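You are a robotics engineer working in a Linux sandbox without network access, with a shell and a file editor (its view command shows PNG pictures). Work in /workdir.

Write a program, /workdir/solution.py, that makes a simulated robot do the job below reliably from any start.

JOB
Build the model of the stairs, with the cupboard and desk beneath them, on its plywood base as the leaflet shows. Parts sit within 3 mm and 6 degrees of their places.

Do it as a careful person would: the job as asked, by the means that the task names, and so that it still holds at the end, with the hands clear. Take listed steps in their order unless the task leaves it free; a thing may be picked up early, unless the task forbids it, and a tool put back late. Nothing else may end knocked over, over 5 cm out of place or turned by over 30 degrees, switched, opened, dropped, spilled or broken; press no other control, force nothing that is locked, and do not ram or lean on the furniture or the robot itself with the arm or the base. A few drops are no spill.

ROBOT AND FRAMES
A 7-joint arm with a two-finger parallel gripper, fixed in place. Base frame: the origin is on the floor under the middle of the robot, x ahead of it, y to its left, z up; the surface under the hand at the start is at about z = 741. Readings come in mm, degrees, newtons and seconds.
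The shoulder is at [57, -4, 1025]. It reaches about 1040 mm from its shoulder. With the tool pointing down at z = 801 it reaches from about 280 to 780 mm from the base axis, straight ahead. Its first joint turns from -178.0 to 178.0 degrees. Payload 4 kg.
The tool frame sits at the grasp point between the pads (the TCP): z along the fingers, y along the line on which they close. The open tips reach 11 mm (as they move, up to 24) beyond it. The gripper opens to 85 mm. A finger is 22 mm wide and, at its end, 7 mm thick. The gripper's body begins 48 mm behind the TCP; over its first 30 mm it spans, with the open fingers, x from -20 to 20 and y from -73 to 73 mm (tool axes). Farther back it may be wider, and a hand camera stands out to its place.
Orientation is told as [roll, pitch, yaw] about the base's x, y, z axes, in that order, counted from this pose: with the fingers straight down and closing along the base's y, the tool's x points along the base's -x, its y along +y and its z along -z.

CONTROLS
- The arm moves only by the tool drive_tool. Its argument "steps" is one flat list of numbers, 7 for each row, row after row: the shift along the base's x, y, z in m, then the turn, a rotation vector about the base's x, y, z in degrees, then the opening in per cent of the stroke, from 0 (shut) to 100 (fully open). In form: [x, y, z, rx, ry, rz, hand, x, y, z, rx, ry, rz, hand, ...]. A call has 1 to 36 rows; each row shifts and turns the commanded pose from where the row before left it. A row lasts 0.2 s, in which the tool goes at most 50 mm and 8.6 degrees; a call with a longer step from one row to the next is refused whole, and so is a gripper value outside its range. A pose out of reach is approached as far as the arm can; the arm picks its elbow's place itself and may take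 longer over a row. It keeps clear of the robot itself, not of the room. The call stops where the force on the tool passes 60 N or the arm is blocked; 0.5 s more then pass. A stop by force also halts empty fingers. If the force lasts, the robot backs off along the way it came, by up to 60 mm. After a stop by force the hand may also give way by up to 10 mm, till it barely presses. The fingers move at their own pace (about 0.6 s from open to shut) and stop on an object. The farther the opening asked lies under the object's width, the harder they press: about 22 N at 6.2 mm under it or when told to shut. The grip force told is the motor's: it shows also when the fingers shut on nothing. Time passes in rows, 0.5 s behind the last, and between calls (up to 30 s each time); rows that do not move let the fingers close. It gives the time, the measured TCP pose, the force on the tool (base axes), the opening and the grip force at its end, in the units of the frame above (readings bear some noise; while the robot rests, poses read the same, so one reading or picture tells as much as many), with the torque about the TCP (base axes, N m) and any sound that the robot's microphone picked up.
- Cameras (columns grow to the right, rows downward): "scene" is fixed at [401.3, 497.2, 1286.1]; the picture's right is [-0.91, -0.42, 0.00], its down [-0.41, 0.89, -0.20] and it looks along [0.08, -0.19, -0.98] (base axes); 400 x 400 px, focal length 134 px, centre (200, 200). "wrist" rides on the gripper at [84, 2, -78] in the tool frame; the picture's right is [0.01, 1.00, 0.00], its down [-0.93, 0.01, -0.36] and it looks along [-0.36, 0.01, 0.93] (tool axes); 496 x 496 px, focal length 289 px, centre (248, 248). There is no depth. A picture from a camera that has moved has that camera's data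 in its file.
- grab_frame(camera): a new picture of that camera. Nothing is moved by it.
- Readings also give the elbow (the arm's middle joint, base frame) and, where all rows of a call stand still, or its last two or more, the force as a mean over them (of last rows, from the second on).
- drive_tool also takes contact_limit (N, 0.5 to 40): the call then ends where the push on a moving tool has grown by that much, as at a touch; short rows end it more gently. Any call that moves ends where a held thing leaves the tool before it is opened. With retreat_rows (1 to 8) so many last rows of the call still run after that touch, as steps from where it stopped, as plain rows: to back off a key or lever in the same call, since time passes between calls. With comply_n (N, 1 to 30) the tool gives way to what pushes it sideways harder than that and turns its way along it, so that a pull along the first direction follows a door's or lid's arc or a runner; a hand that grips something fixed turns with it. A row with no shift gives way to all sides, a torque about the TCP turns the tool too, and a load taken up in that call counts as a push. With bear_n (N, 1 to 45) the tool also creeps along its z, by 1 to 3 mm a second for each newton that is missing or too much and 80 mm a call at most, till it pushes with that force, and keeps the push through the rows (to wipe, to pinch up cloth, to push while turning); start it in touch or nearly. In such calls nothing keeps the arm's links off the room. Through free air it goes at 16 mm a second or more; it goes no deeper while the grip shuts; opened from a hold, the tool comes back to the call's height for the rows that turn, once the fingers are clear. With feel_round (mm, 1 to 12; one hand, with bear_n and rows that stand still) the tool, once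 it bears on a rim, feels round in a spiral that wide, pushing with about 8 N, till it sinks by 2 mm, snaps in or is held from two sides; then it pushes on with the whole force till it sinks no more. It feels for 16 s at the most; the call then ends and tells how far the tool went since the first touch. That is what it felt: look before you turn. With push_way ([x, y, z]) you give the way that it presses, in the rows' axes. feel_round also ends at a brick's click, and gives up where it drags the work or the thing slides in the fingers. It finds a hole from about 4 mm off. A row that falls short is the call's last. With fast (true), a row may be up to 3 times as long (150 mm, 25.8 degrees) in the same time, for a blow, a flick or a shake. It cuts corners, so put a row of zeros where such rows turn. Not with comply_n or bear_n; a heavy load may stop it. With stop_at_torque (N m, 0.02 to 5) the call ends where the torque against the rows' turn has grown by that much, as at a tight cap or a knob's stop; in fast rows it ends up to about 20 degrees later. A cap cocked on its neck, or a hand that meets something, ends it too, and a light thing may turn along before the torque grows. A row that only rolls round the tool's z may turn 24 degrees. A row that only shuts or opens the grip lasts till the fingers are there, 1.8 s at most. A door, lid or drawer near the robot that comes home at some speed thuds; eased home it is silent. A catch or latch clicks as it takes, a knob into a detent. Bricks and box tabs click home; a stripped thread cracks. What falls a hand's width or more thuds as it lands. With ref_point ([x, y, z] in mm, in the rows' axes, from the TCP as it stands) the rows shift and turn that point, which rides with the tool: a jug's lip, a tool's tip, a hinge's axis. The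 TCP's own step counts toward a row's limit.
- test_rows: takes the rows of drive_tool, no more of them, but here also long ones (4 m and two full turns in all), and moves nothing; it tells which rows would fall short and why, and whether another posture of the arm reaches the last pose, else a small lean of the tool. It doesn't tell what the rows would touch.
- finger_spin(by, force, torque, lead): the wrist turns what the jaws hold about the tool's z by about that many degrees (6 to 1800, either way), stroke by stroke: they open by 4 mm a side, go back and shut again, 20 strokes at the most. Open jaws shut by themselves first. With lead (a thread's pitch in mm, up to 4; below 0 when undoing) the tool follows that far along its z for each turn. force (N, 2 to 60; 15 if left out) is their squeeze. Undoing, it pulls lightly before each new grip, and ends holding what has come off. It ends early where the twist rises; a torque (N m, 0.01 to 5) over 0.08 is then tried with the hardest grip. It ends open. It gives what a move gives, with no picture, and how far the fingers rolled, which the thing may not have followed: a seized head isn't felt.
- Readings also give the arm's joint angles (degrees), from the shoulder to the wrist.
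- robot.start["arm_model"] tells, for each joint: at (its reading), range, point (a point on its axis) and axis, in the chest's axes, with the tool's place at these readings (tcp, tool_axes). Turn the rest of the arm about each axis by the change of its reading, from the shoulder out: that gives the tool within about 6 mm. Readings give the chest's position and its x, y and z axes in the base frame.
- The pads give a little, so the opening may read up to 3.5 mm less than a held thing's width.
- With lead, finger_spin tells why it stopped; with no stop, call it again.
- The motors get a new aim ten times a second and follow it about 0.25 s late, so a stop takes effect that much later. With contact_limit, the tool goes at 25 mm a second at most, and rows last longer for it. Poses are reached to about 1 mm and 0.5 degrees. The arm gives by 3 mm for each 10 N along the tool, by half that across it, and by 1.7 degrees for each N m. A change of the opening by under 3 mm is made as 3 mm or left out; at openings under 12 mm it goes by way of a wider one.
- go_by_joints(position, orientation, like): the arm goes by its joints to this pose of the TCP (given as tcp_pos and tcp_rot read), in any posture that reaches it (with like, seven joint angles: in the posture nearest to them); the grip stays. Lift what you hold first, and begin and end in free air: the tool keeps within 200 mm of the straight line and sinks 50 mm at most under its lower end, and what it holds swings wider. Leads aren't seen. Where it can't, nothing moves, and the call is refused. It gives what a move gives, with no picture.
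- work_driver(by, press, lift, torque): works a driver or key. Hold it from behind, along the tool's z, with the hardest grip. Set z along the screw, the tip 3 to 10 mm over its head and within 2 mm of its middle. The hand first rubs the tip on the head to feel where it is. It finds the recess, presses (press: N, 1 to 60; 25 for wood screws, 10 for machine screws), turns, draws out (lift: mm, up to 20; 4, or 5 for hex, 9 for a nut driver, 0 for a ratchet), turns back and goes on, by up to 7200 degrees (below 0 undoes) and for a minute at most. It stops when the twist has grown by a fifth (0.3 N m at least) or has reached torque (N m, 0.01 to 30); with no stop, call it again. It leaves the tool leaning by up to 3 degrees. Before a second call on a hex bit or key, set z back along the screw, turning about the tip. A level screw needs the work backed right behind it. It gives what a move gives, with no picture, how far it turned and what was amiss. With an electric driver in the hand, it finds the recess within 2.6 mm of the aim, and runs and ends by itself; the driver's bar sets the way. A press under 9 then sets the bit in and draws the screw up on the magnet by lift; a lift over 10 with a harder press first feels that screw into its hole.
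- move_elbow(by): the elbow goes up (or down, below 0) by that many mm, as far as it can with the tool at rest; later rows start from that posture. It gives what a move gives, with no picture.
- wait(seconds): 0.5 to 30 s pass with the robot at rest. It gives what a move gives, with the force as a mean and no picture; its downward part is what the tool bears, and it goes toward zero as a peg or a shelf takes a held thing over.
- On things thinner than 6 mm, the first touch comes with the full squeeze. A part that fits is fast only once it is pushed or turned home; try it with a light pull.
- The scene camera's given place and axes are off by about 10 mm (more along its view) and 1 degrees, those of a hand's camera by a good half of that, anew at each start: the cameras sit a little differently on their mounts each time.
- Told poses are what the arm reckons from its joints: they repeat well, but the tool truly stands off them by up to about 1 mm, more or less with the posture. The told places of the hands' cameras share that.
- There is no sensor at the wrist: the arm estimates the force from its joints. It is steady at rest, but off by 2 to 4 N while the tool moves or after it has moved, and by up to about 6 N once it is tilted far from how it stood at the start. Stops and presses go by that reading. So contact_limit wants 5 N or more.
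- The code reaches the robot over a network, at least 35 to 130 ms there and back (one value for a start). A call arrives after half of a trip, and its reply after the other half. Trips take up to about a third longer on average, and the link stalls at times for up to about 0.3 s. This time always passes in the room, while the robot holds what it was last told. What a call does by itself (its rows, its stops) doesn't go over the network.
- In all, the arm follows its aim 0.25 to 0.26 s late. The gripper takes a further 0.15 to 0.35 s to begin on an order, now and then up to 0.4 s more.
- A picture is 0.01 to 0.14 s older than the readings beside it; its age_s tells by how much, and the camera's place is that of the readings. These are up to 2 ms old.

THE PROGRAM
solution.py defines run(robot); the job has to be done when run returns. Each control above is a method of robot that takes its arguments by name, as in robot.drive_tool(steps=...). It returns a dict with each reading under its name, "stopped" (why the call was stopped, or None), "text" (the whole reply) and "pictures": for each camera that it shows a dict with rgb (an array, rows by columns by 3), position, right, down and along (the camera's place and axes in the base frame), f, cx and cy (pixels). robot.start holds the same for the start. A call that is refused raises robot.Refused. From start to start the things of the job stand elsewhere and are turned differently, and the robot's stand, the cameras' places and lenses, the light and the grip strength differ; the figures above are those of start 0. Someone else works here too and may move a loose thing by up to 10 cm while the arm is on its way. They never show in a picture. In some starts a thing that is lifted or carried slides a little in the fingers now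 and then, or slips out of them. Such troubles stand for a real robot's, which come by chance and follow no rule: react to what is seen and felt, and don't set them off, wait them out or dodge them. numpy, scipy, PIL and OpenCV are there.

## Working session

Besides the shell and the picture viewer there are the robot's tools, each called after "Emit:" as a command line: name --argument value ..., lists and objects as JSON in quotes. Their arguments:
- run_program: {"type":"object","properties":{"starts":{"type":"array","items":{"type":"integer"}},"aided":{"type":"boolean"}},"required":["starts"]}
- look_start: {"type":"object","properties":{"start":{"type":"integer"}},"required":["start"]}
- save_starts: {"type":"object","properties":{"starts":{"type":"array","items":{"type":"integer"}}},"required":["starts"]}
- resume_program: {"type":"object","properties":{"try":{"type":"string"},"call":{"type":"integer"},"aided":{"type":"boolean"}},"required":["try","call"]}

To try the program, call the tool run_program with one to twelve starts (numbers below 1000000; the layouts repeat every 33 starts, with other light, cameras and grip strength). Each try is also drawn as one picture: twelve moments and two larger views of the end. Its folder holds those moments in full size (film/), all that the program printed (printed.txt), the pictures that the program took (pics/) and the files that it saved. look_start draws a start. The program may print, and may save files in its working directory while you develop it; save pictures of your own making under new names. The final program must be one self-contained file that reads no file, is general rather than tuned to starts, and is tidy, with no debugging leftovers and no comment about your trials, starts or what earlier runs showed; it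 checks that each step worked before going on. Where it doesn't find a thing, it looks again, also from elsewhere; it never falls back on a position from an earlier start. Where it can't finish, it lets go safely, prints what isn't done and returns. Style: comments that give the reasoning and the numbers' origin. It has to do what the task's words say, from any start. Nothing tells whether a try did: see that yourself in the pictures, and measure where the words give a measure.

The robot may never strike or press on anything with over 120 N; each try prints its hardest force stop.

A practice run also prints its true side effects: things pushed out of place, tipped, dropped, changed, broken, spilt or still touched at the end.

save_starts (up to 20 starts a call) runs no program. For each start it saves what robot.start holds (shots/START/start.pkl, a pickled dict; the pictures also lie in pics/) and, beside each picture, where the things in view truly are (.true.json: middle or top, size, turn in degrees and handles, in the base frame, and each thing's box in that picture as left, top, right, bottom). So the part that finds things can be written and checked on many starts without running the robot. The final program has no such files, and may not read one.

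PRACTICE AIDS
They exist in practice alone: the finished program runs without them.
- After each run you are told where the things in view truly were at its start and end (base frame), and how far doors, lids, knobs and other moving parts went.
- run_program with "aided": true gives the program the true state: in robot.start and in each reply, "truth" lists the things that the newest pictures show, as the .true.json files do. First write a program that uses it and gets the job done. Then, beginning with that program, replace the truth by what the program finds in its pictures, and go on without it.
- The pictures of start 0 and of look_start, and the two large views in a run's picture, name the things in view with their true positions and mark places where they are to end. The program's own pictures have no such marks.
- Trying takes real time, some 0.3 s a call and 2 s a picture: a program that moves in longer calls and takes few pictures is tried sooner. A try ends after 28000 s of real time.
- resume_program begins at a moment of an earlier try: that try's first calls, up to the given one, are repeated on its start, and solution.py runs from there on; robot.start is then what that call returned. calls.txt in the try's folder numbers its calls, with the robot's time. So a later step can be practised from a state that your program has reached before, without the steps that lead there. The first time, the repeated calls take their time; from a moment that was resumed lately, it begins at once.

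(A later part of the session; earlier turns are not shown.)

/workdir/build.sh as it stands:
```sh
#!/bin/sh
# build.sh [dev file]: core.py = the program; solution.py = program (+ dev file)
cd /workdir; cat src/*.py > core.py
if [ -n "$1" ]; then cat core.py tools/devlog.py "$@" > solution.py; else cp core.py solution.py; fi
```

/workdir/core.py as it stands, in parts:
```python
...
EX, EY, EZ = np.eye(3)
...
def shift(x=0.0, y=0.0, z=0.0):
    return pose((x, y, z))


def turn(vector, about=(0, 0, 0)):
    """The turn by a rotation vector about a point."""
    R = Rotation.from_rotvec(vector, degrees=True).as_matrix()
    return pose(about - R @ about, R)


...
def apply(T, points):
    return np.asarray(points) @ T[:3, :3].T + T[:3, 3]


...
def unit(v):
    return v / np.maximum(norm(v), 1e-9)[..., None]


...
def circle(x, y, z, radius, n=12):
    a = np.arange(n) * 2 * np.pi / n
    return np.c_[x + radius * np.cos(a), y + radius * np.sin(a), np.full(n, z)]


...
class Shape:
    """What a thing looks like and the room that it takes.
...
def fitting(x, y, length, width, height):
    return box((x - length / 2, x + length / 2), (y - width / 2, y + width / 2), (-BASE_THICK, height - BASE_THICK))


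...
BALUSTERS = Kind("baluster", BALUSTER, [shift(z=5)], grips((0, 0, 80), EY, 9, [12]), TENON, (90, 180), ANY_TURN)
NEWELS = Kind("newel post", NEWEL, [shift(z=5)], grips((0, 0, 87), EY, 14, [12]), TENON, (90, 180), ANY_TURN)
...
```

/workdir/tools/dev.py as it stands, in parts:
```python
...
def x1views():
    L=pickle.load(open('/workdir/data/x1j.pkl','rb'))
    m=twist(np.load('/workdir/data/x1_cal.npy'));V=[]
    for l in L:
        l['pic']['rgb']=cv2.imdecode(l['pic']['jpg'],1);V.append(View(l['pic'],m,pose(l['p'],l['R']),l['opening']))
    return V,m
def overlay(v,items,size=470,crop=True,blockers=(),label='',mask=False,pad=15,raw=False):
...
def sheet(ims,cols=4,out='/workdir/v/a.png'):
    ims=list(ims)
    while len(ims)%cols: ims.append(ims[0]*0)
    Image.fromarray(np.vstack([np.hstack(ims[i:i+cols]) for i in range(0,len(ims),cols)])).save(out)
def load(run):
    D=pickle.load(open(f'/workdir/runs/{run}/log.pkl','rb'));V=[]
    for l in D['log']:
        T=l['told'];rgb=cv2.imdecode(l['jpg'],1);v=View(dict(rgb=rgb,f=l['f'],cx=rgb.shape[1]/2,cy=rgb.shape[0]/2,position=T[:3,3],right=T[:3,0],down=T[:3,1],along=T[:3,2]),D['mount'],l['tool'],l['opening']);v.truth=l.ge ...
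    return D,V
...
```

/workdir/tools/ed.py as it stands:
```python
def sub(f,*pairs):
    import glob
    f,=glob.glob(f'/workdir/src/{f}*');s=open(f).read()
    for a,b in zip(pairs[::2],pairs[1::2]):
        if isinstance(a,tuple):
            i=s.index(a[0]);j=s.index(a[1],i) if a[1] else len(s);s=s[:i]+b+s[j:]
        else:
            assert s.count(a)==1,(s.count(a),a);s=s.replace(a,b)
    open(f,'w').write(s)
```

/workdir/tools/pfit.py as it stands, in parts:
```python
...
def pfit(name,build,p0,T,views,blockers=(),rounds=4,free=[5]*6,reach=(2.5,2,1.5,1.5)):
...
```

View /workdir/v/a.png

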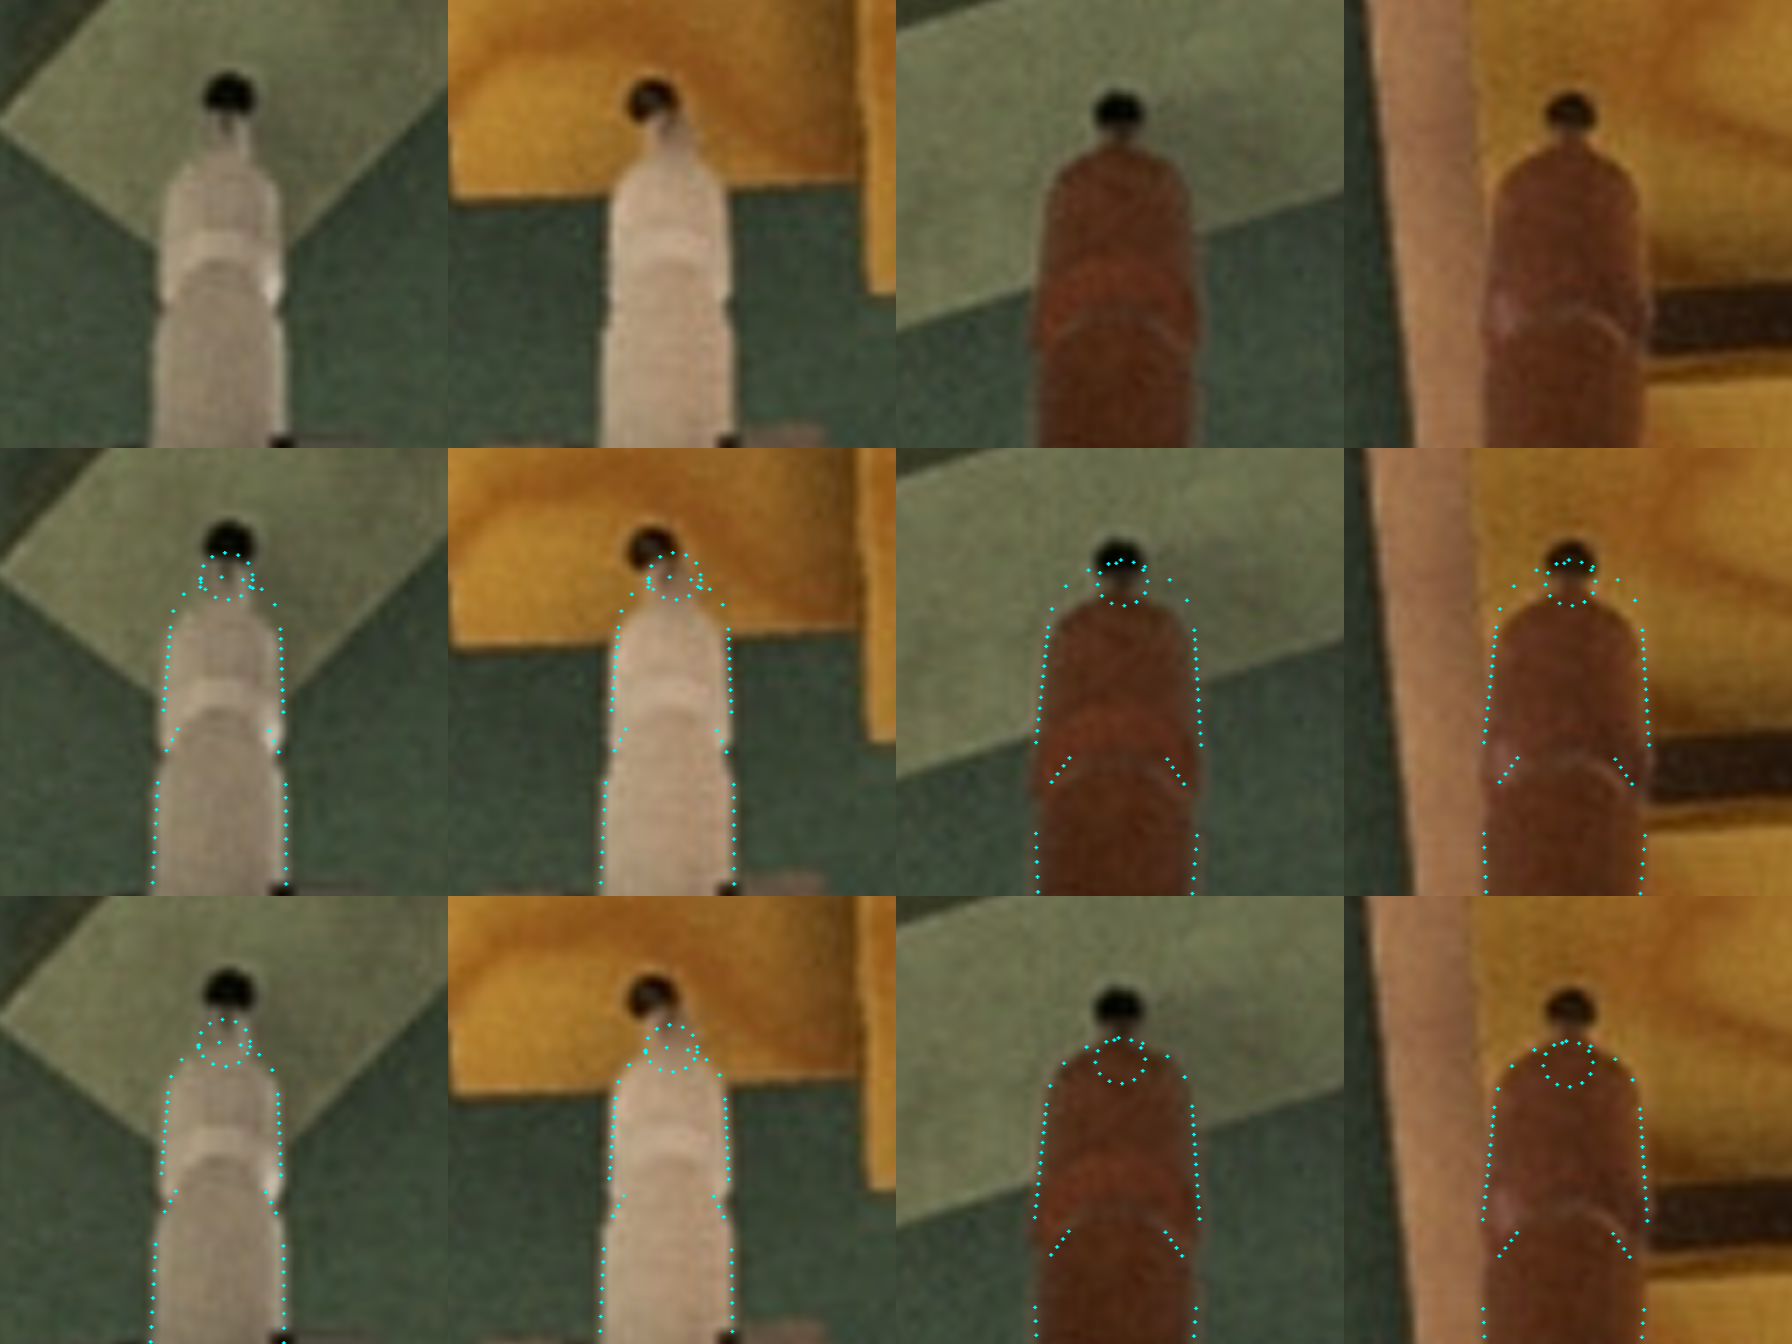

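```bash
cd /workdir/tools && cat pfit.py m7.py; cat > t7.py <<'E'
from dev import *
D,V=load('008_start2');ims=[]
for i,kind in ((97,BALUSTERS),(108,BALUSTERS),(137,NEWELS),(138,NEWELS)):
    v=V[i];F=[T for j,k,T in D['marks'] if j==i][0]
    ims+= [overlay(v,[(kind.shape,F)],900,raw=r,pad=8)[:,225:675] for r in (True,False)]
sheet([ims[2*j+i] for i in range(2) for j in range(4)],4)
E
python3 t7.py
```

```text
from dev import *
from scipy.spatial import cKDTree
from scipy.optimize import least_squares
def pfit(name,build,p0,T,views,blockers=(),rounds=4,free=[5]*6,reach=(2.5,2,1.5,1.5)):
    keys=list(p0);p=np.array([p0[k] for k in keys],float);pi=p.copy()
    mk=lambda p:build(**dict(zip(keys,p)))
    for it in range(rounds):
        s=mk(p);r=fit(s,T,views,free,blockers=blockers,reaches=(3,2,1.5,1.5));T=r.pose
        var=[mk(p+0.05*np.eye(len(p))[j]) for j in range(len(p))]
        Js=[];Rs=[];Ws=[];n=len(p)+6+3*len(views)
        for k,v in enumerate(views):
            Tv=fit(s,T,[v],[.4,.4,.4,.1,.1,.1],blockers=blockers,reaches=(2,1.5)).pose
            P,Tn=v.outline(s,Tv,blockers)
            if len(P)<5: continue
            M=inv(v.camera)@Tv;loc=apply(M,P);nr,off,cl,ln=v.edges_near(loc,Tn@M[:3,:3].T,reach[min(it,3)])
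            d=loc[:,2:];pull=np.c_[nr,-(nr*loc[:,:2]).sum(1,keepdims=True)/d]*v.f/d
            J=np.zeros((len(P),n));pl=pull@M[:3,:3]
            for j,s2 in enumerate(var):
                P2,T2=s2.outline(apply(inv(Tv),v.eye));dd,ii=cKDTree(np.c_[P2,5*abs(T2)]).query(np.c_[P,5*abs(Tn)])
                dl=P2[ii]-P;dl-=Tn*(dl*Tn).sum(1,keepdims=True);J[:,j]=np.where(norm(dl)<.12,(dl*pl).sum(1)/.05,0)
            J[:,len(p):len(p)+6]=twist_rows(P,pl);J[:,len(p)+6+3*k:len(p)+9+3*k]=pull
            off0=((apply(inv(T)@Tv,P)-P)*pl).sum(1)
            Js.append(J);Rs.append(off+off0);Ws.append(cl*ln)
        J,R,W=map(np.concatenate,(Js,Rs,Ws));x=np.zeros(n);pr=np.diag(np.r_[[.3]*len(p),np.array(free,float)**-2,[1/.25**2]*(3*len(views))])
        for sc in (3,1.5,.8,.6):
            w=W/(1+((R-J@x)/sc)**2);H=J.T@(J*w[:,None])+pr;x=np.linalg.solve(H,J.T@(w*R))
        p=p+x[:len(p)];T=T@twist(x[len(p):len(p)+6])
    sd=np.sqrt(np.diag(np.linalg.inv(H)))
    print(name,round(r.support,2),ps(T),' '.join(f'{k}={v:.2f}({e:.1f})' for k,v,e in zip(keys,p,sd)));return mk(p),T
from pfit import *
V,m=x1views()
B=shift(533.95,-129.9,749.57)@turn(-94.27*EZ)
T=B@shift(z=-18);fr=[3,3,.3,.1,.1,.3]
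def go(n,b,p,T0,ids):
    s,T1=pfit(n,b,p,T@T0,[V[i] for i in ids],free=fr);print('   ',ps(inv(T)@T1))
go('lid',lambda a,w,l,h,h2:Shape("white",[box((s*a-w/2,s*a+w/2),l,(0,h)) for s in(-1,1)]+[box(2*a-w,(l/2-10,l/2),(0,h2))]),dict(a=25,w=10,l=30,h=14,h2=6),shift(-350,-178),(69,72,74,75))
go('rail',lambda a,w,l,h,h2:Shape("white",[box((s*a-w/2,s*a+w/2),l,(0,h)) for s in(-1,1)]+[box(2*a-w,(l/2-10,l/2),(0,h2))]),dict(a=70,w=12,l=50,h=12,h2=6),shift(0,-165),range(46,69))
go('post',lambda l,w,h:Shape("white",[box(l,w,(0,h))]),dict(l=246,w=30,h=18),shift(305,-180),(37,38,39,40,41,42,43,44,45))
go('string',lambda a,w,l,h,h2,w2:Shape("white",[box(l,(s*a-w/2,s*a+w/2),(0,h)) for s in(-1,1)]+[box(w2,2*a-w,(0,h2))]),dict(a=107,w=18,l=85,h=14,h2=4,w2=14),shift(-242,-14),range(89,112))
```

View /workdir/v/a.png

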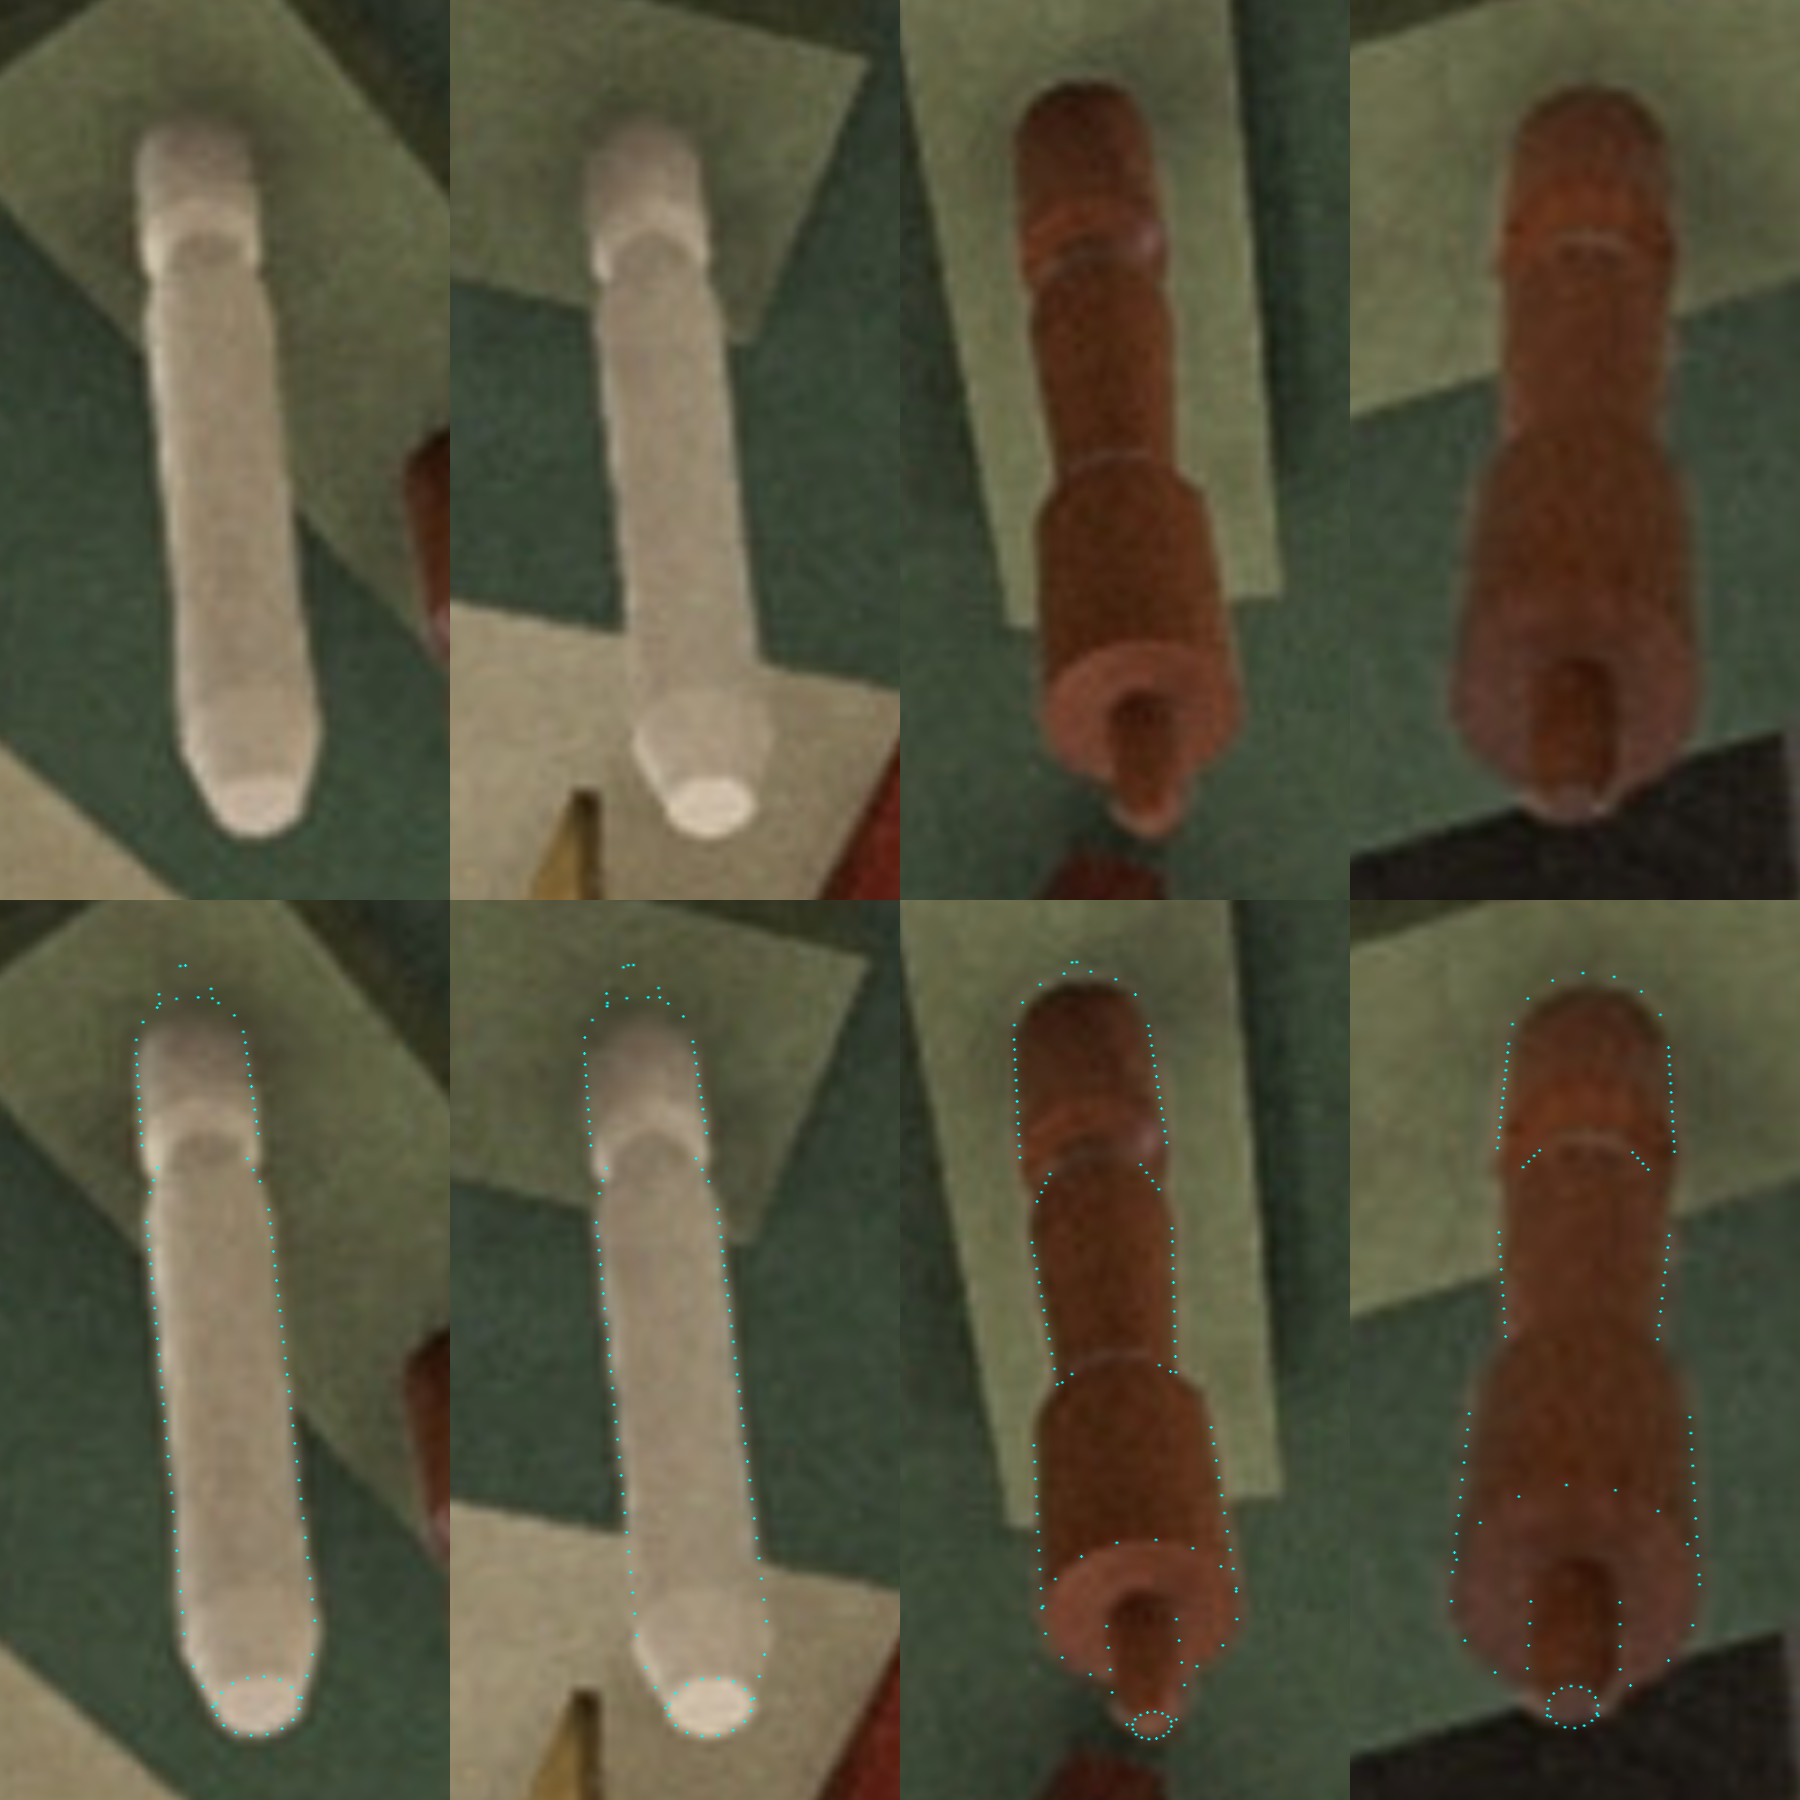

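```bash
cd /workdir/tools && python3 - <<'E'
from ed import sub
sub('10',('''        for x, y, profile in turned:
            for (z0, r0), (z1, r1) in zip(profile, profile[1:]):
                if z0 == z1:''','        self.edges = np.vstack(rows)'),'''        out = circle(0, 0, 0, 1, 24)
        for x, y, profile in turned:
            slopes = unit(np.diff(profile, axis=0))
            for (z, r), (dz0, dr0), (dz1, dr1) in zip(profile[1:], slopes, slopes[1:]):
                if dr0 * dz1 > dr1 * dz0:       # a rim, not a groove
                    rim = (x, y, z) + r * out, np.cross(EZ, out), dz0 * out - dr0 * EZ, dz1 * out - dr1 * EZ
                    rows.append(np.stack(rim, 1)[::1 if r > 4 else 2])
''',
'''        seen = np.maximum((look * n1).sum(1), (look * n2).sum(1)) > 0.05
''','''        away, facing = np.sort([(look * n1).sum(1), (look * n2).sum(1)], 0)
        blunt = abs((n1 * n2).sum(1) - 0.8) < 0.199       # such an edge shows only as a silhouette
        seen = (facing > 0.05) & ~(blunt & (away > 0))
''')
E
cd .. && ./build.sh && cd tools && cat > t8.py <<'E'
from pfit import *
V,m=x1views()
B=shift(533.95,-129.9,749.57)@turn(-94.27*EZ)
ims=[overlay(V[i],[],450,crop=False,label=str(i)) for i in range(34,46)]
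sheet(ims,4)
E
python3 t8.py
```

```text
(no output)
```

View /workdir/v/a.png

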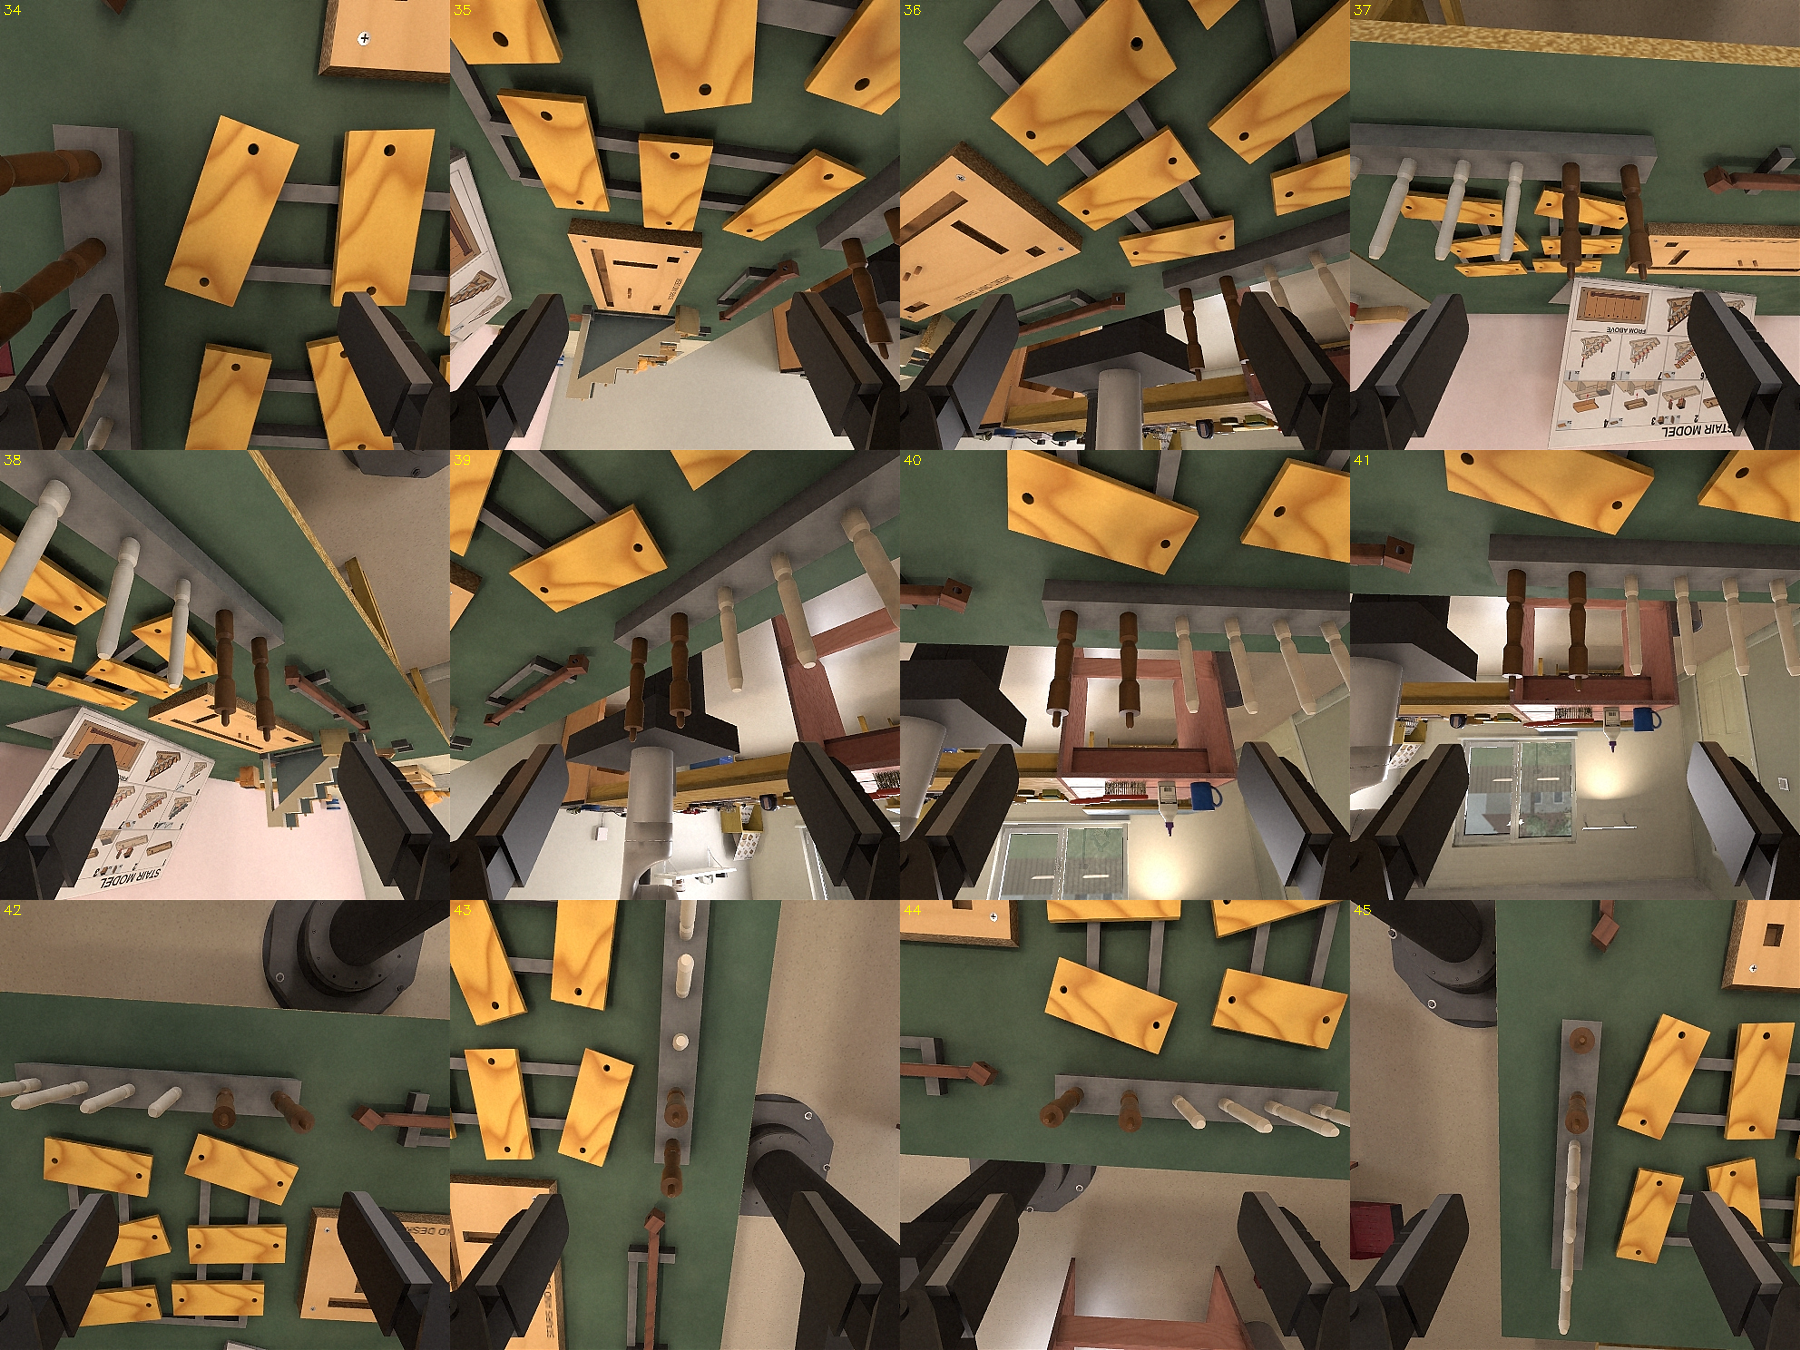

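```bash
cd /workdir/tools && cat > t8.py <<'E'
from pfit import *
V,m=x1views()
B=shift(533.95,-129.9,749.57)@turn(-94.27*EZ)
TP=lambda t:[(0, 0), (0, 1.3), (2, 2.5), (t, 2.5)]
bal=lambda t,r,z1,z2,r2,z3,r3,z4,r4,r5:Shape("white",turned=[(0,0,TP(t)+[(t,r),(z1,r),(z2,r2),(z3,r3),(z4,r4),(95,r5),(95,0)])])
new=lambda t,r,z1,z2,r2,z3,r3,z4,r4,z5,z6,rp:Shape("white",turned=[(0,0,TP(t)+[(t,r),(z1,r),(z2,r2),(z3,r3),(z4,r4),(z5,r),(z6,r),(z6,rp),(105,rp),(107,1.3),(107,0)])])
vs=[V[i] for i in range(37,46)];ims=[]
bl=[(Shape("white",[fitting(303.5,-180,242,32,20.5)]),B)]
for x,b,p in [(x,new,dict(t=17,r=7,z1=37.5,z2=41.5,r2=4.4,z3=48.5,r3=6.3,z4=73,r4=4.6,z5=77,z6=97,rp=2.5)) for x in (202,246)]+[(x,bal,dict(t=17,r=5,z1=30.5,z2=34,r2=3.8,z3=40,r3=5,z4=89,r4=4.2,r5=2.6)) for x in (288,328,368)]:
    s,T=pfit(str(x),b,p,B@shift(x,-180,-13),vs,bl,free=[3,3,1,1,1,.01])
    ims.append(overlay(V[37],[(s,T)],900,pad=8)[:,270:630])
sheet(ims,5)
E
python3 t8.py
```

```text
202 0.71 (339.3 -316.3 736.3 | -0.1 -0.0 -94.3) t=16.96(0.2) r=6.87(0.0) z1=38.05(0.7) z2=41.93(0.9) r2=4.33(0.3) z3=48.76(0.7) r3=6.31(0.1) z4=72.86(0.7) r4=4.67(0.1) z5=77.13(0.6) z6=96.93(0.2) rp=2.41(0.1)
246 0.68 (336.0 -362.2 736.4 | -0.1 -0.0 -94.3) t=16.96(0.2) r=6.89(0.0) z1=37.87(0.7) z2=42.45(0.9) r2=4.42(0.3) z3=48.92(0.7) r3=6.35(0.1) z4=72.72(0.7) r4=4.69(0.1) z5=76.86(0.6) z6=96.92(0.2) rp=2.48(0.1)
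288 0.76 (333.1 -404.0 736.5 | -0.0 -0.0 -94.3) t=16.96(0.3) r=5.00(0.1) z1=31.03(1.0) z2=34.68(0.9) r2=3.83(0.3) z3=40.25(1.1) r3=4.93(0.1) z4=89.70(0.7) r4=4.23(0.1) r5=2.59(0.1)
328 0.76 (330.3 -443.9 736.5 | 0.0 -0.1 -94.3) t=16.88(0.3) r=5.02(0.1) z1=30.87(0.8) z2=34.37(0.9) r2=3.78(0.2) z3=40.46(0.8) r3=4.96(0.1) z4=89.91(0.6) r4=4.17(0.1) r5=2.63(0.1)
368 0.73 (327.3 -483.7 736.7 | -0.0 -0.1 -94.3) t=16.86(0.3) r=5.04(0.1) z1=30.50(0.8) z2=34.40(0.8) r2=3.87(0.2) z3=40.31(0.8) r3=4.95(0.1) z4=89.74(0.6) r4=4.25(0.1) r5=2.65(0.1)
```

```bash
cd /workdir/tools && cat > t9.py <<'E'
from dev import *
import core
D,V=load('008_start2')
for i in (53,54,55,56,57,58,59):
    k,F=[(k,T) for j,k,T in D['marks'] if j==i][0];s=getattr(core,k)
    print(i,k,apply(F,s.centre),apply(F,s.corners)[:,2].min().round(1),[t for t in V[i].truth if 'open' in t['name']])
E
python3 t9.py; sed -n '/checkpoint 0 /,/checkpoint 4 /p' ../runs/008_start2/notes.txt | cut -c1-250; sed -n 99,112p ../runs/008_start2/calls.txt | cut -c1-200
```

```text
53 OPEN_STRING [ 73.05 665.65 823.68] 744.4 [{'name': 'open string', 'centre': [72.0, 665.0, 824.0], 'size': [240.0, 12.0, 158.0], 'yaw': -122.0, 'tilt': 0, 'foot_top_z': [745.0, 903.0]}]
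54 OPEN_STRING [ 72.75 664.99 847.17] 768.0 [{'name': 'open string', 'centre': [72.0, 665.0, 848.0], 'size': [240.0, 12.0, 158.0], 'yaw': -122.0, 'tilt': 0, 'foot_top_z': [768.0, 927.0]}]
55 OPEN_STRING [278.76 514.06 853.  ] 772.0 [{'name': 'open string', 'centre': [278.0, 513.0, 849.0], 'size': [240.0, 12.0, 158.0], 'yaw': -36.0, 'tilt': 0, 'foot_top_z': [769.0, 929.0]}]
56 OPEN_STRING [278.86 513.19 843.73] 763.9 [{'name': 'open string', 'centre': [279.0, 512.0, 841.0], 'size': [240.0, 12.0, 158.0], 'yaw': -36.0, 'tilt': 1, 'foot_top_z': [759.0, 922.0]}]
57 OPEN_STRING [279.41 512.76 843.19] 763.8 [{'name': 'open string', 'centre': [279.0, 512.0, 841.0], 'size': [240.0, 12.0, 158.0], 'yaw': -36.0, 'tilt': 1, 'foot_top_z': [759.0, 923.0]}]
58 OPEN_STRING [279.19 512.2  843.76] 763.6 [{'name': 'open string', 'centre': [279.0, 511.0, 843.0], 'size': [240.0, 12.0, 158.0], 'yaw': -36.0, 'tilt': 1, 'foot_top_z': [761.0, 925.0]}]
59 OPEN_STRING [278.73 512.42 842.28] 761.8 [{'name': 'open string', 'centre': [278.0, 512.0, 843.0], 'size': [240.0, 12.0, 158.0], 'yaw': -36.0, 'tilt': 1, 'foot_top_z': [762.0, 924.0]}]
== checkpoint 0 call 43 t 70.40 real 61
stopover (-322.5 -52.7 -18.0 | 0.0 0.0 160.0)
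pick cupboard 7.04 4.50 1.06 1.48 60 60 (0.0 9.0 67.6 | 180.0 -30.0 -90.0)
 remeasure 18 0.84 0.84 167 0.86 (-271.6 162.3 -17.9 | -0.3 0.2 -142.8)
 remeasure 19 0.88 0.94 149 0.70 (-271.3 162.4 -17.9 | -0.3 0.1 -142.8)
 at (0.4 1.1 0.2 | -0.0 0.1 -0.3) [-1.3 -1.6  0.6]
 shut 44.00 (0.4 1.0 -0.1 | -0.0 0.1 -0.3) [-1.2 -1.2  0.5] 22.10
 lifted 44.00 [ 0.7 -1.4 -1.9]
 held 20 0.88 94 (-0.8 0.4 0.1 | -0.0 -0.3 -0.0) [0.17 0.09 0.2  0.27 0.58 0.24]
 down (0.8 -0.2 0.7 | 0.1 0.0 -0.1) [ 1.7 -0.1  0.6] True
pick cupboard 1.87 0.00 1.03 0.84 66 66 (0.0 0.0 56.6 | 180.0 0.0 0.0)
 remeasure 21 0.87 0.87 197 0.74 (-322.6 -51.2 -18.4 | -0.5 -0.0 160.2)
 remeasure 22 0.86 0.86 166 0.73 (-322.3 -51.0 -18.2 | -0.5 -0.0 160.3)
 at (-0.2 0.3 -0.3 | -0.2 -0.0 0.2) [-0.9 -2.3  0. ]
 shut 50.00 (0.0 0.1 -0.4 | -0.1 -0.0 0.2) [-1.1 -2.1 -0.1] 22.30
 lifted 50.00 [ 1.5 -0.2 -2.7]
 held 23 0.78 115 (-0.5 0.4 0.2 | 0.3 -0.1 -0.2) [0.14 0.09 0.15 0.29 0.21 0.2 ]
 held 24 0.58 116 (-0.6 0.4 0.1 | 0.2 -0.6 -0.2) [0.17 0.11 0.2  0.32 0.24 0.23]
 sight 24 0.95 229 (-0.0 -0.2 -0.2 | 0.0 -0.0 0.0)
 hover (0.3 -0.8 12.6 | -0.1 -0.0 -0.3) [ 0.  -2.2 -1.3]
 held 25 0.65 118 (-0.7 0.4 0.2 | 0.2 -0.7 -0.2) [0.15 0.1  0.19 0.32 0.23 0.21]
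 sight 25 0.95 233 (-0.3 -0.1 -0.2 | 0.0 -0.0 0.0)
 hover (-0.3 -0.0 12.3 | -0.1 0.0 0.2) [-0.2 -2.8 -1.3]
 down (-0.7 -0.9 0.3 | -0.3 0.3 0.2) [-0.5 -2.3  0.3] [0.29, 0.08, 0.05] True
 sight 26 0.95 292 (-0.1 -0.0 -0.4 | 0.0 -0.0 0.0)
INSPECT cupboard 0.70 167 (-0.1 -0.0 -0.3 | 0.1 0.2 -0.1)
== checkpoint 1 call 75 t 153.40 real 112
pick desk leg 2.94 0.75 1.43 0.76 28 28 (0.0 -3.9 51.4 | 180.0 15.0 -90.0)
  [77] move_elbow 
 remeasure 27 0.85 0.85 80 0.97 (-180.9 -179.0 -18.4 | 0.2 -0.1 -8.2)
 remeasure 28 0.82 0.80 68 0.97 (-181.1 -179.2 -18.0 | -0.1 -0.2 -8.3)
 at (0.1 -0.2 0.3 | -0.1 -0.1 -0.1) [0.5 0.4 0.1]
 shut 11.80 (0.1 -0.2 0.3 | -0.1 -0.1 -0.1) [0.5 0.6 0.2] 22.00
 lifted 11.80 [ 0.5  0.1 -2.3]
 held 29 0.81 39 (-0.1 0.4 -0.2 | -0.0 0.1 0.0) [0.29 0.14 0.37 0.32 0.34 0.28]
 held 30 0.63 38 (-0.2 0.5 -0.3 | -0.2 0.1 0.2) [0.31 0.14 0.39 0.34 0.47 0.28]
 sight 30 0.86 270 (0.1 -0.7 -0.6 | 0.0 -0.0 -0.0)
 hover (-0.2 0.6 10.4 | -0.2 0.1 -0.3) [ 0.1 -0.6  0.5]
 held 31 0.56 39 (0.2 0.5 -0.4 | -0.2 0.1 0.3) [0.42 0.13 0.45 0.34 0.43 0.27]
 sight 31 0.81 282 (-0.0 -0.3 -0.4 | 0.0 -0.0 -0.0)
 hover (0.0 0.0 10.8 | 0.1 -0.2 0.2) [ 0.2  0.  -0.6]
 down (-0.1 0.3 7.1 | 0.2 -0.2 0.2) [0.6 0.5 0.4] [-0.33, 0.21, 0.03] True
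 held 32 0.63 39 (0.7 0.5 -0.9 | -0.2 0.5 0.3) [0.33 0.13 0.41 0.34 0.39 0.27]
 sight 32 0.85 241 (0.2 -0.7 -0.6 | 0.0 -0.0 -0.0)
 hover (-0.4 -0.8 10.5 | -0.2 -0.2 0.1) [-1.1  0.3 -0.7]
 down (-0.0 -0.5 1.1 | -0.2 -0.1 0.1) [-1.1 -0.6  1.2] [-0.03, -0.13, 0.14] True
 sight 33 0.86 316 (0.1 -0.5 -0.5 | 0.0 -0.0 -0.0)
INSPECT desk leg 0.67 60 (0.2 0.1 0.1 | 0.1 -0.5 0.0)
== checkpoint 2 call 99 t 195.80 real 147
pick desk well 10.19 5.75 1.79 2.65 19.40 19.40 (43.0 -6.4 35.9 | 180.0 -15.0 90.0)
 remeasure 34 0.92 0.92 220 0.99 (-423.6 -23.1 -18.5 | 0.2 -0.2 58.0)
 remeasure 35 0.91 0.91 209 0.98 (-423.2 -23.2 -18.3 | 0.2 -0.2 58.0)
 at (-0.5 -0.0 -0.1 | 0.2 -0.0 0.1) [ 0.6  1.  -0.7]
 shut 3.70 (-0.2 0.0 -0.6 | 0.2 0.1 0.1) [ 0.3  1.2 -0.8] 18.00
 lifted 3.70 [ 0.8 -0.7 -0.2]
 held 36 0.92 150 (-0.5 0.4 0.4 | -0.2 -0.2 -0.2) [0.22 0.19 0.43 0.27 0.28 0.15]
  [108] drive_tool stopped in row 5: the held thing left the tool; the commanded pose is now the measured one
 held 37 0.14 154 (0.3 0.4 0.1 | 0.1 -0.5 -0.0) [0.35 0.23 0.48 0.3  0.74 0.25]
 sight 37 0.85 265 (-0.2 0.2 0.1 | 0.0 -0.0 0.0)
 hover (-0.4 -0.1 8.8 | -0.1 0.0 0.1) [-1.1 -1.   0.1]
 held 38 0.22 153 (0.4 0.5 0.6 | -0.1 -0.9 -0.3) [0.32 0.22 0.46 0.29 0.55 0.22]
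 sight 38 0.86 252 (0.0 -0.0 0.0 | 0.0 -0.0 0.0)
 hover (-0.2 0.3 8.5 | 0.2 -0.2 -0.1) [-0.9 -0.9 -0.2]
 down (0.0 0.4 -4.4 | 0.2 -0.2 -0.0) [-0.6 -1.5 -0.1] [0.21, -0.18, 0.11] False
 sight 39 0.85 365 (0.0 0.3 -0.4 | 0.0 0.0 0.1)
INSPECT desk well 0.28 185 (-0.3 1.0 1.6 | -0.1 0.8 -0.3)
== checkpoint 3 call 118 t 228.10 real 170
pick desk lid 1.81 0.00 0.78 1.03 73.50 73.50 (-2.5 -4.0 9.9 | 166.4 0.0 -180.0)
 remeasure 40 0.75 0.77 119 0.99 (-340.4 -173.4 0.1 | -0.7 -0.0 -2.3)
 remeasure 41 0.77 0.78 138 0.99 (-340.7 -173.1 0.3 | -0.2 0.0 -2.3)
 at (0.3 0.1 -0.4 | 0.0 0.2 0.1) [ 1.1 -1.9  1.2]
 shut 57.70 (0.3 0.2 -0.7 | 0.0 0.2 0.1) [ 1.  -1.7  1.1] 22.20
 lifted 57.70 [ 1.1 -0.9 -0.6]
 held 42 0.50 90 (-0.6 1.8 0.6 | -0.6 -0.2 -0.4) [0.26 0.15 0.4  0.33 0.33 0.23]
 held 43 0.73 89 (-0.4 2.4 0.3 | -0.9 -0.0 0.1) [0.16 0.09 0.24 0.3  0.2  0.14]
 sight 43 0.82 290 (0.1 0.2 0.0 | -0.0 0.0 0.0)
 hover (-0.6 -0.4 16.7 | -0.4 -0.0 0.1) [ 1.  -1.8  0.4]
 held 44 0.76 89 (-0.5 2.4 0.3 | -1.1 -0.1 0.1) [0.17 0.09 0.24 0.3  0.21 0.15]
 sight 44 0.82 266 (-0.1 0.2 -0.1 | -0.0 -0.0 0.0)
 hover (-0.3 -0.5 16.9 | -0.2 -0.1 0.1) [ 1.1 -1.8  0.4]
 down (0.0 -0.2 -4.0 | -0.2 -0.1 0.1) [ 0.8 -0.9  0.2] [0.14, 0.0, 0.07] False
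 sight 45 0.69 428 (0.1 0.3 -0.1 | -0.0 -0.0 0.0)
INSPECT desk lid 0.53 109 (-0.2 -1.2 -1.5 | 0.3 -1.4 -1.0)
== checkpoint 4 call 136 t 259.30 real 195
99 195.8 s grab_frame
100 201.9 s drive_tool
101 201.9 s grab_frame
102 207.6 s drive_tool
103 207.6 s grab_frame
104 209.4 s drive_tool
105 211.0 s drive_tool
106 212.7 s drive_tool
107 212.8 s grab_frame
108 214.3 s drive_tool
109 219.8 s drive_tool
110 219.8 s grab_frame
111 220.8 s drive_tool
112 220.9 s grab_frame
```

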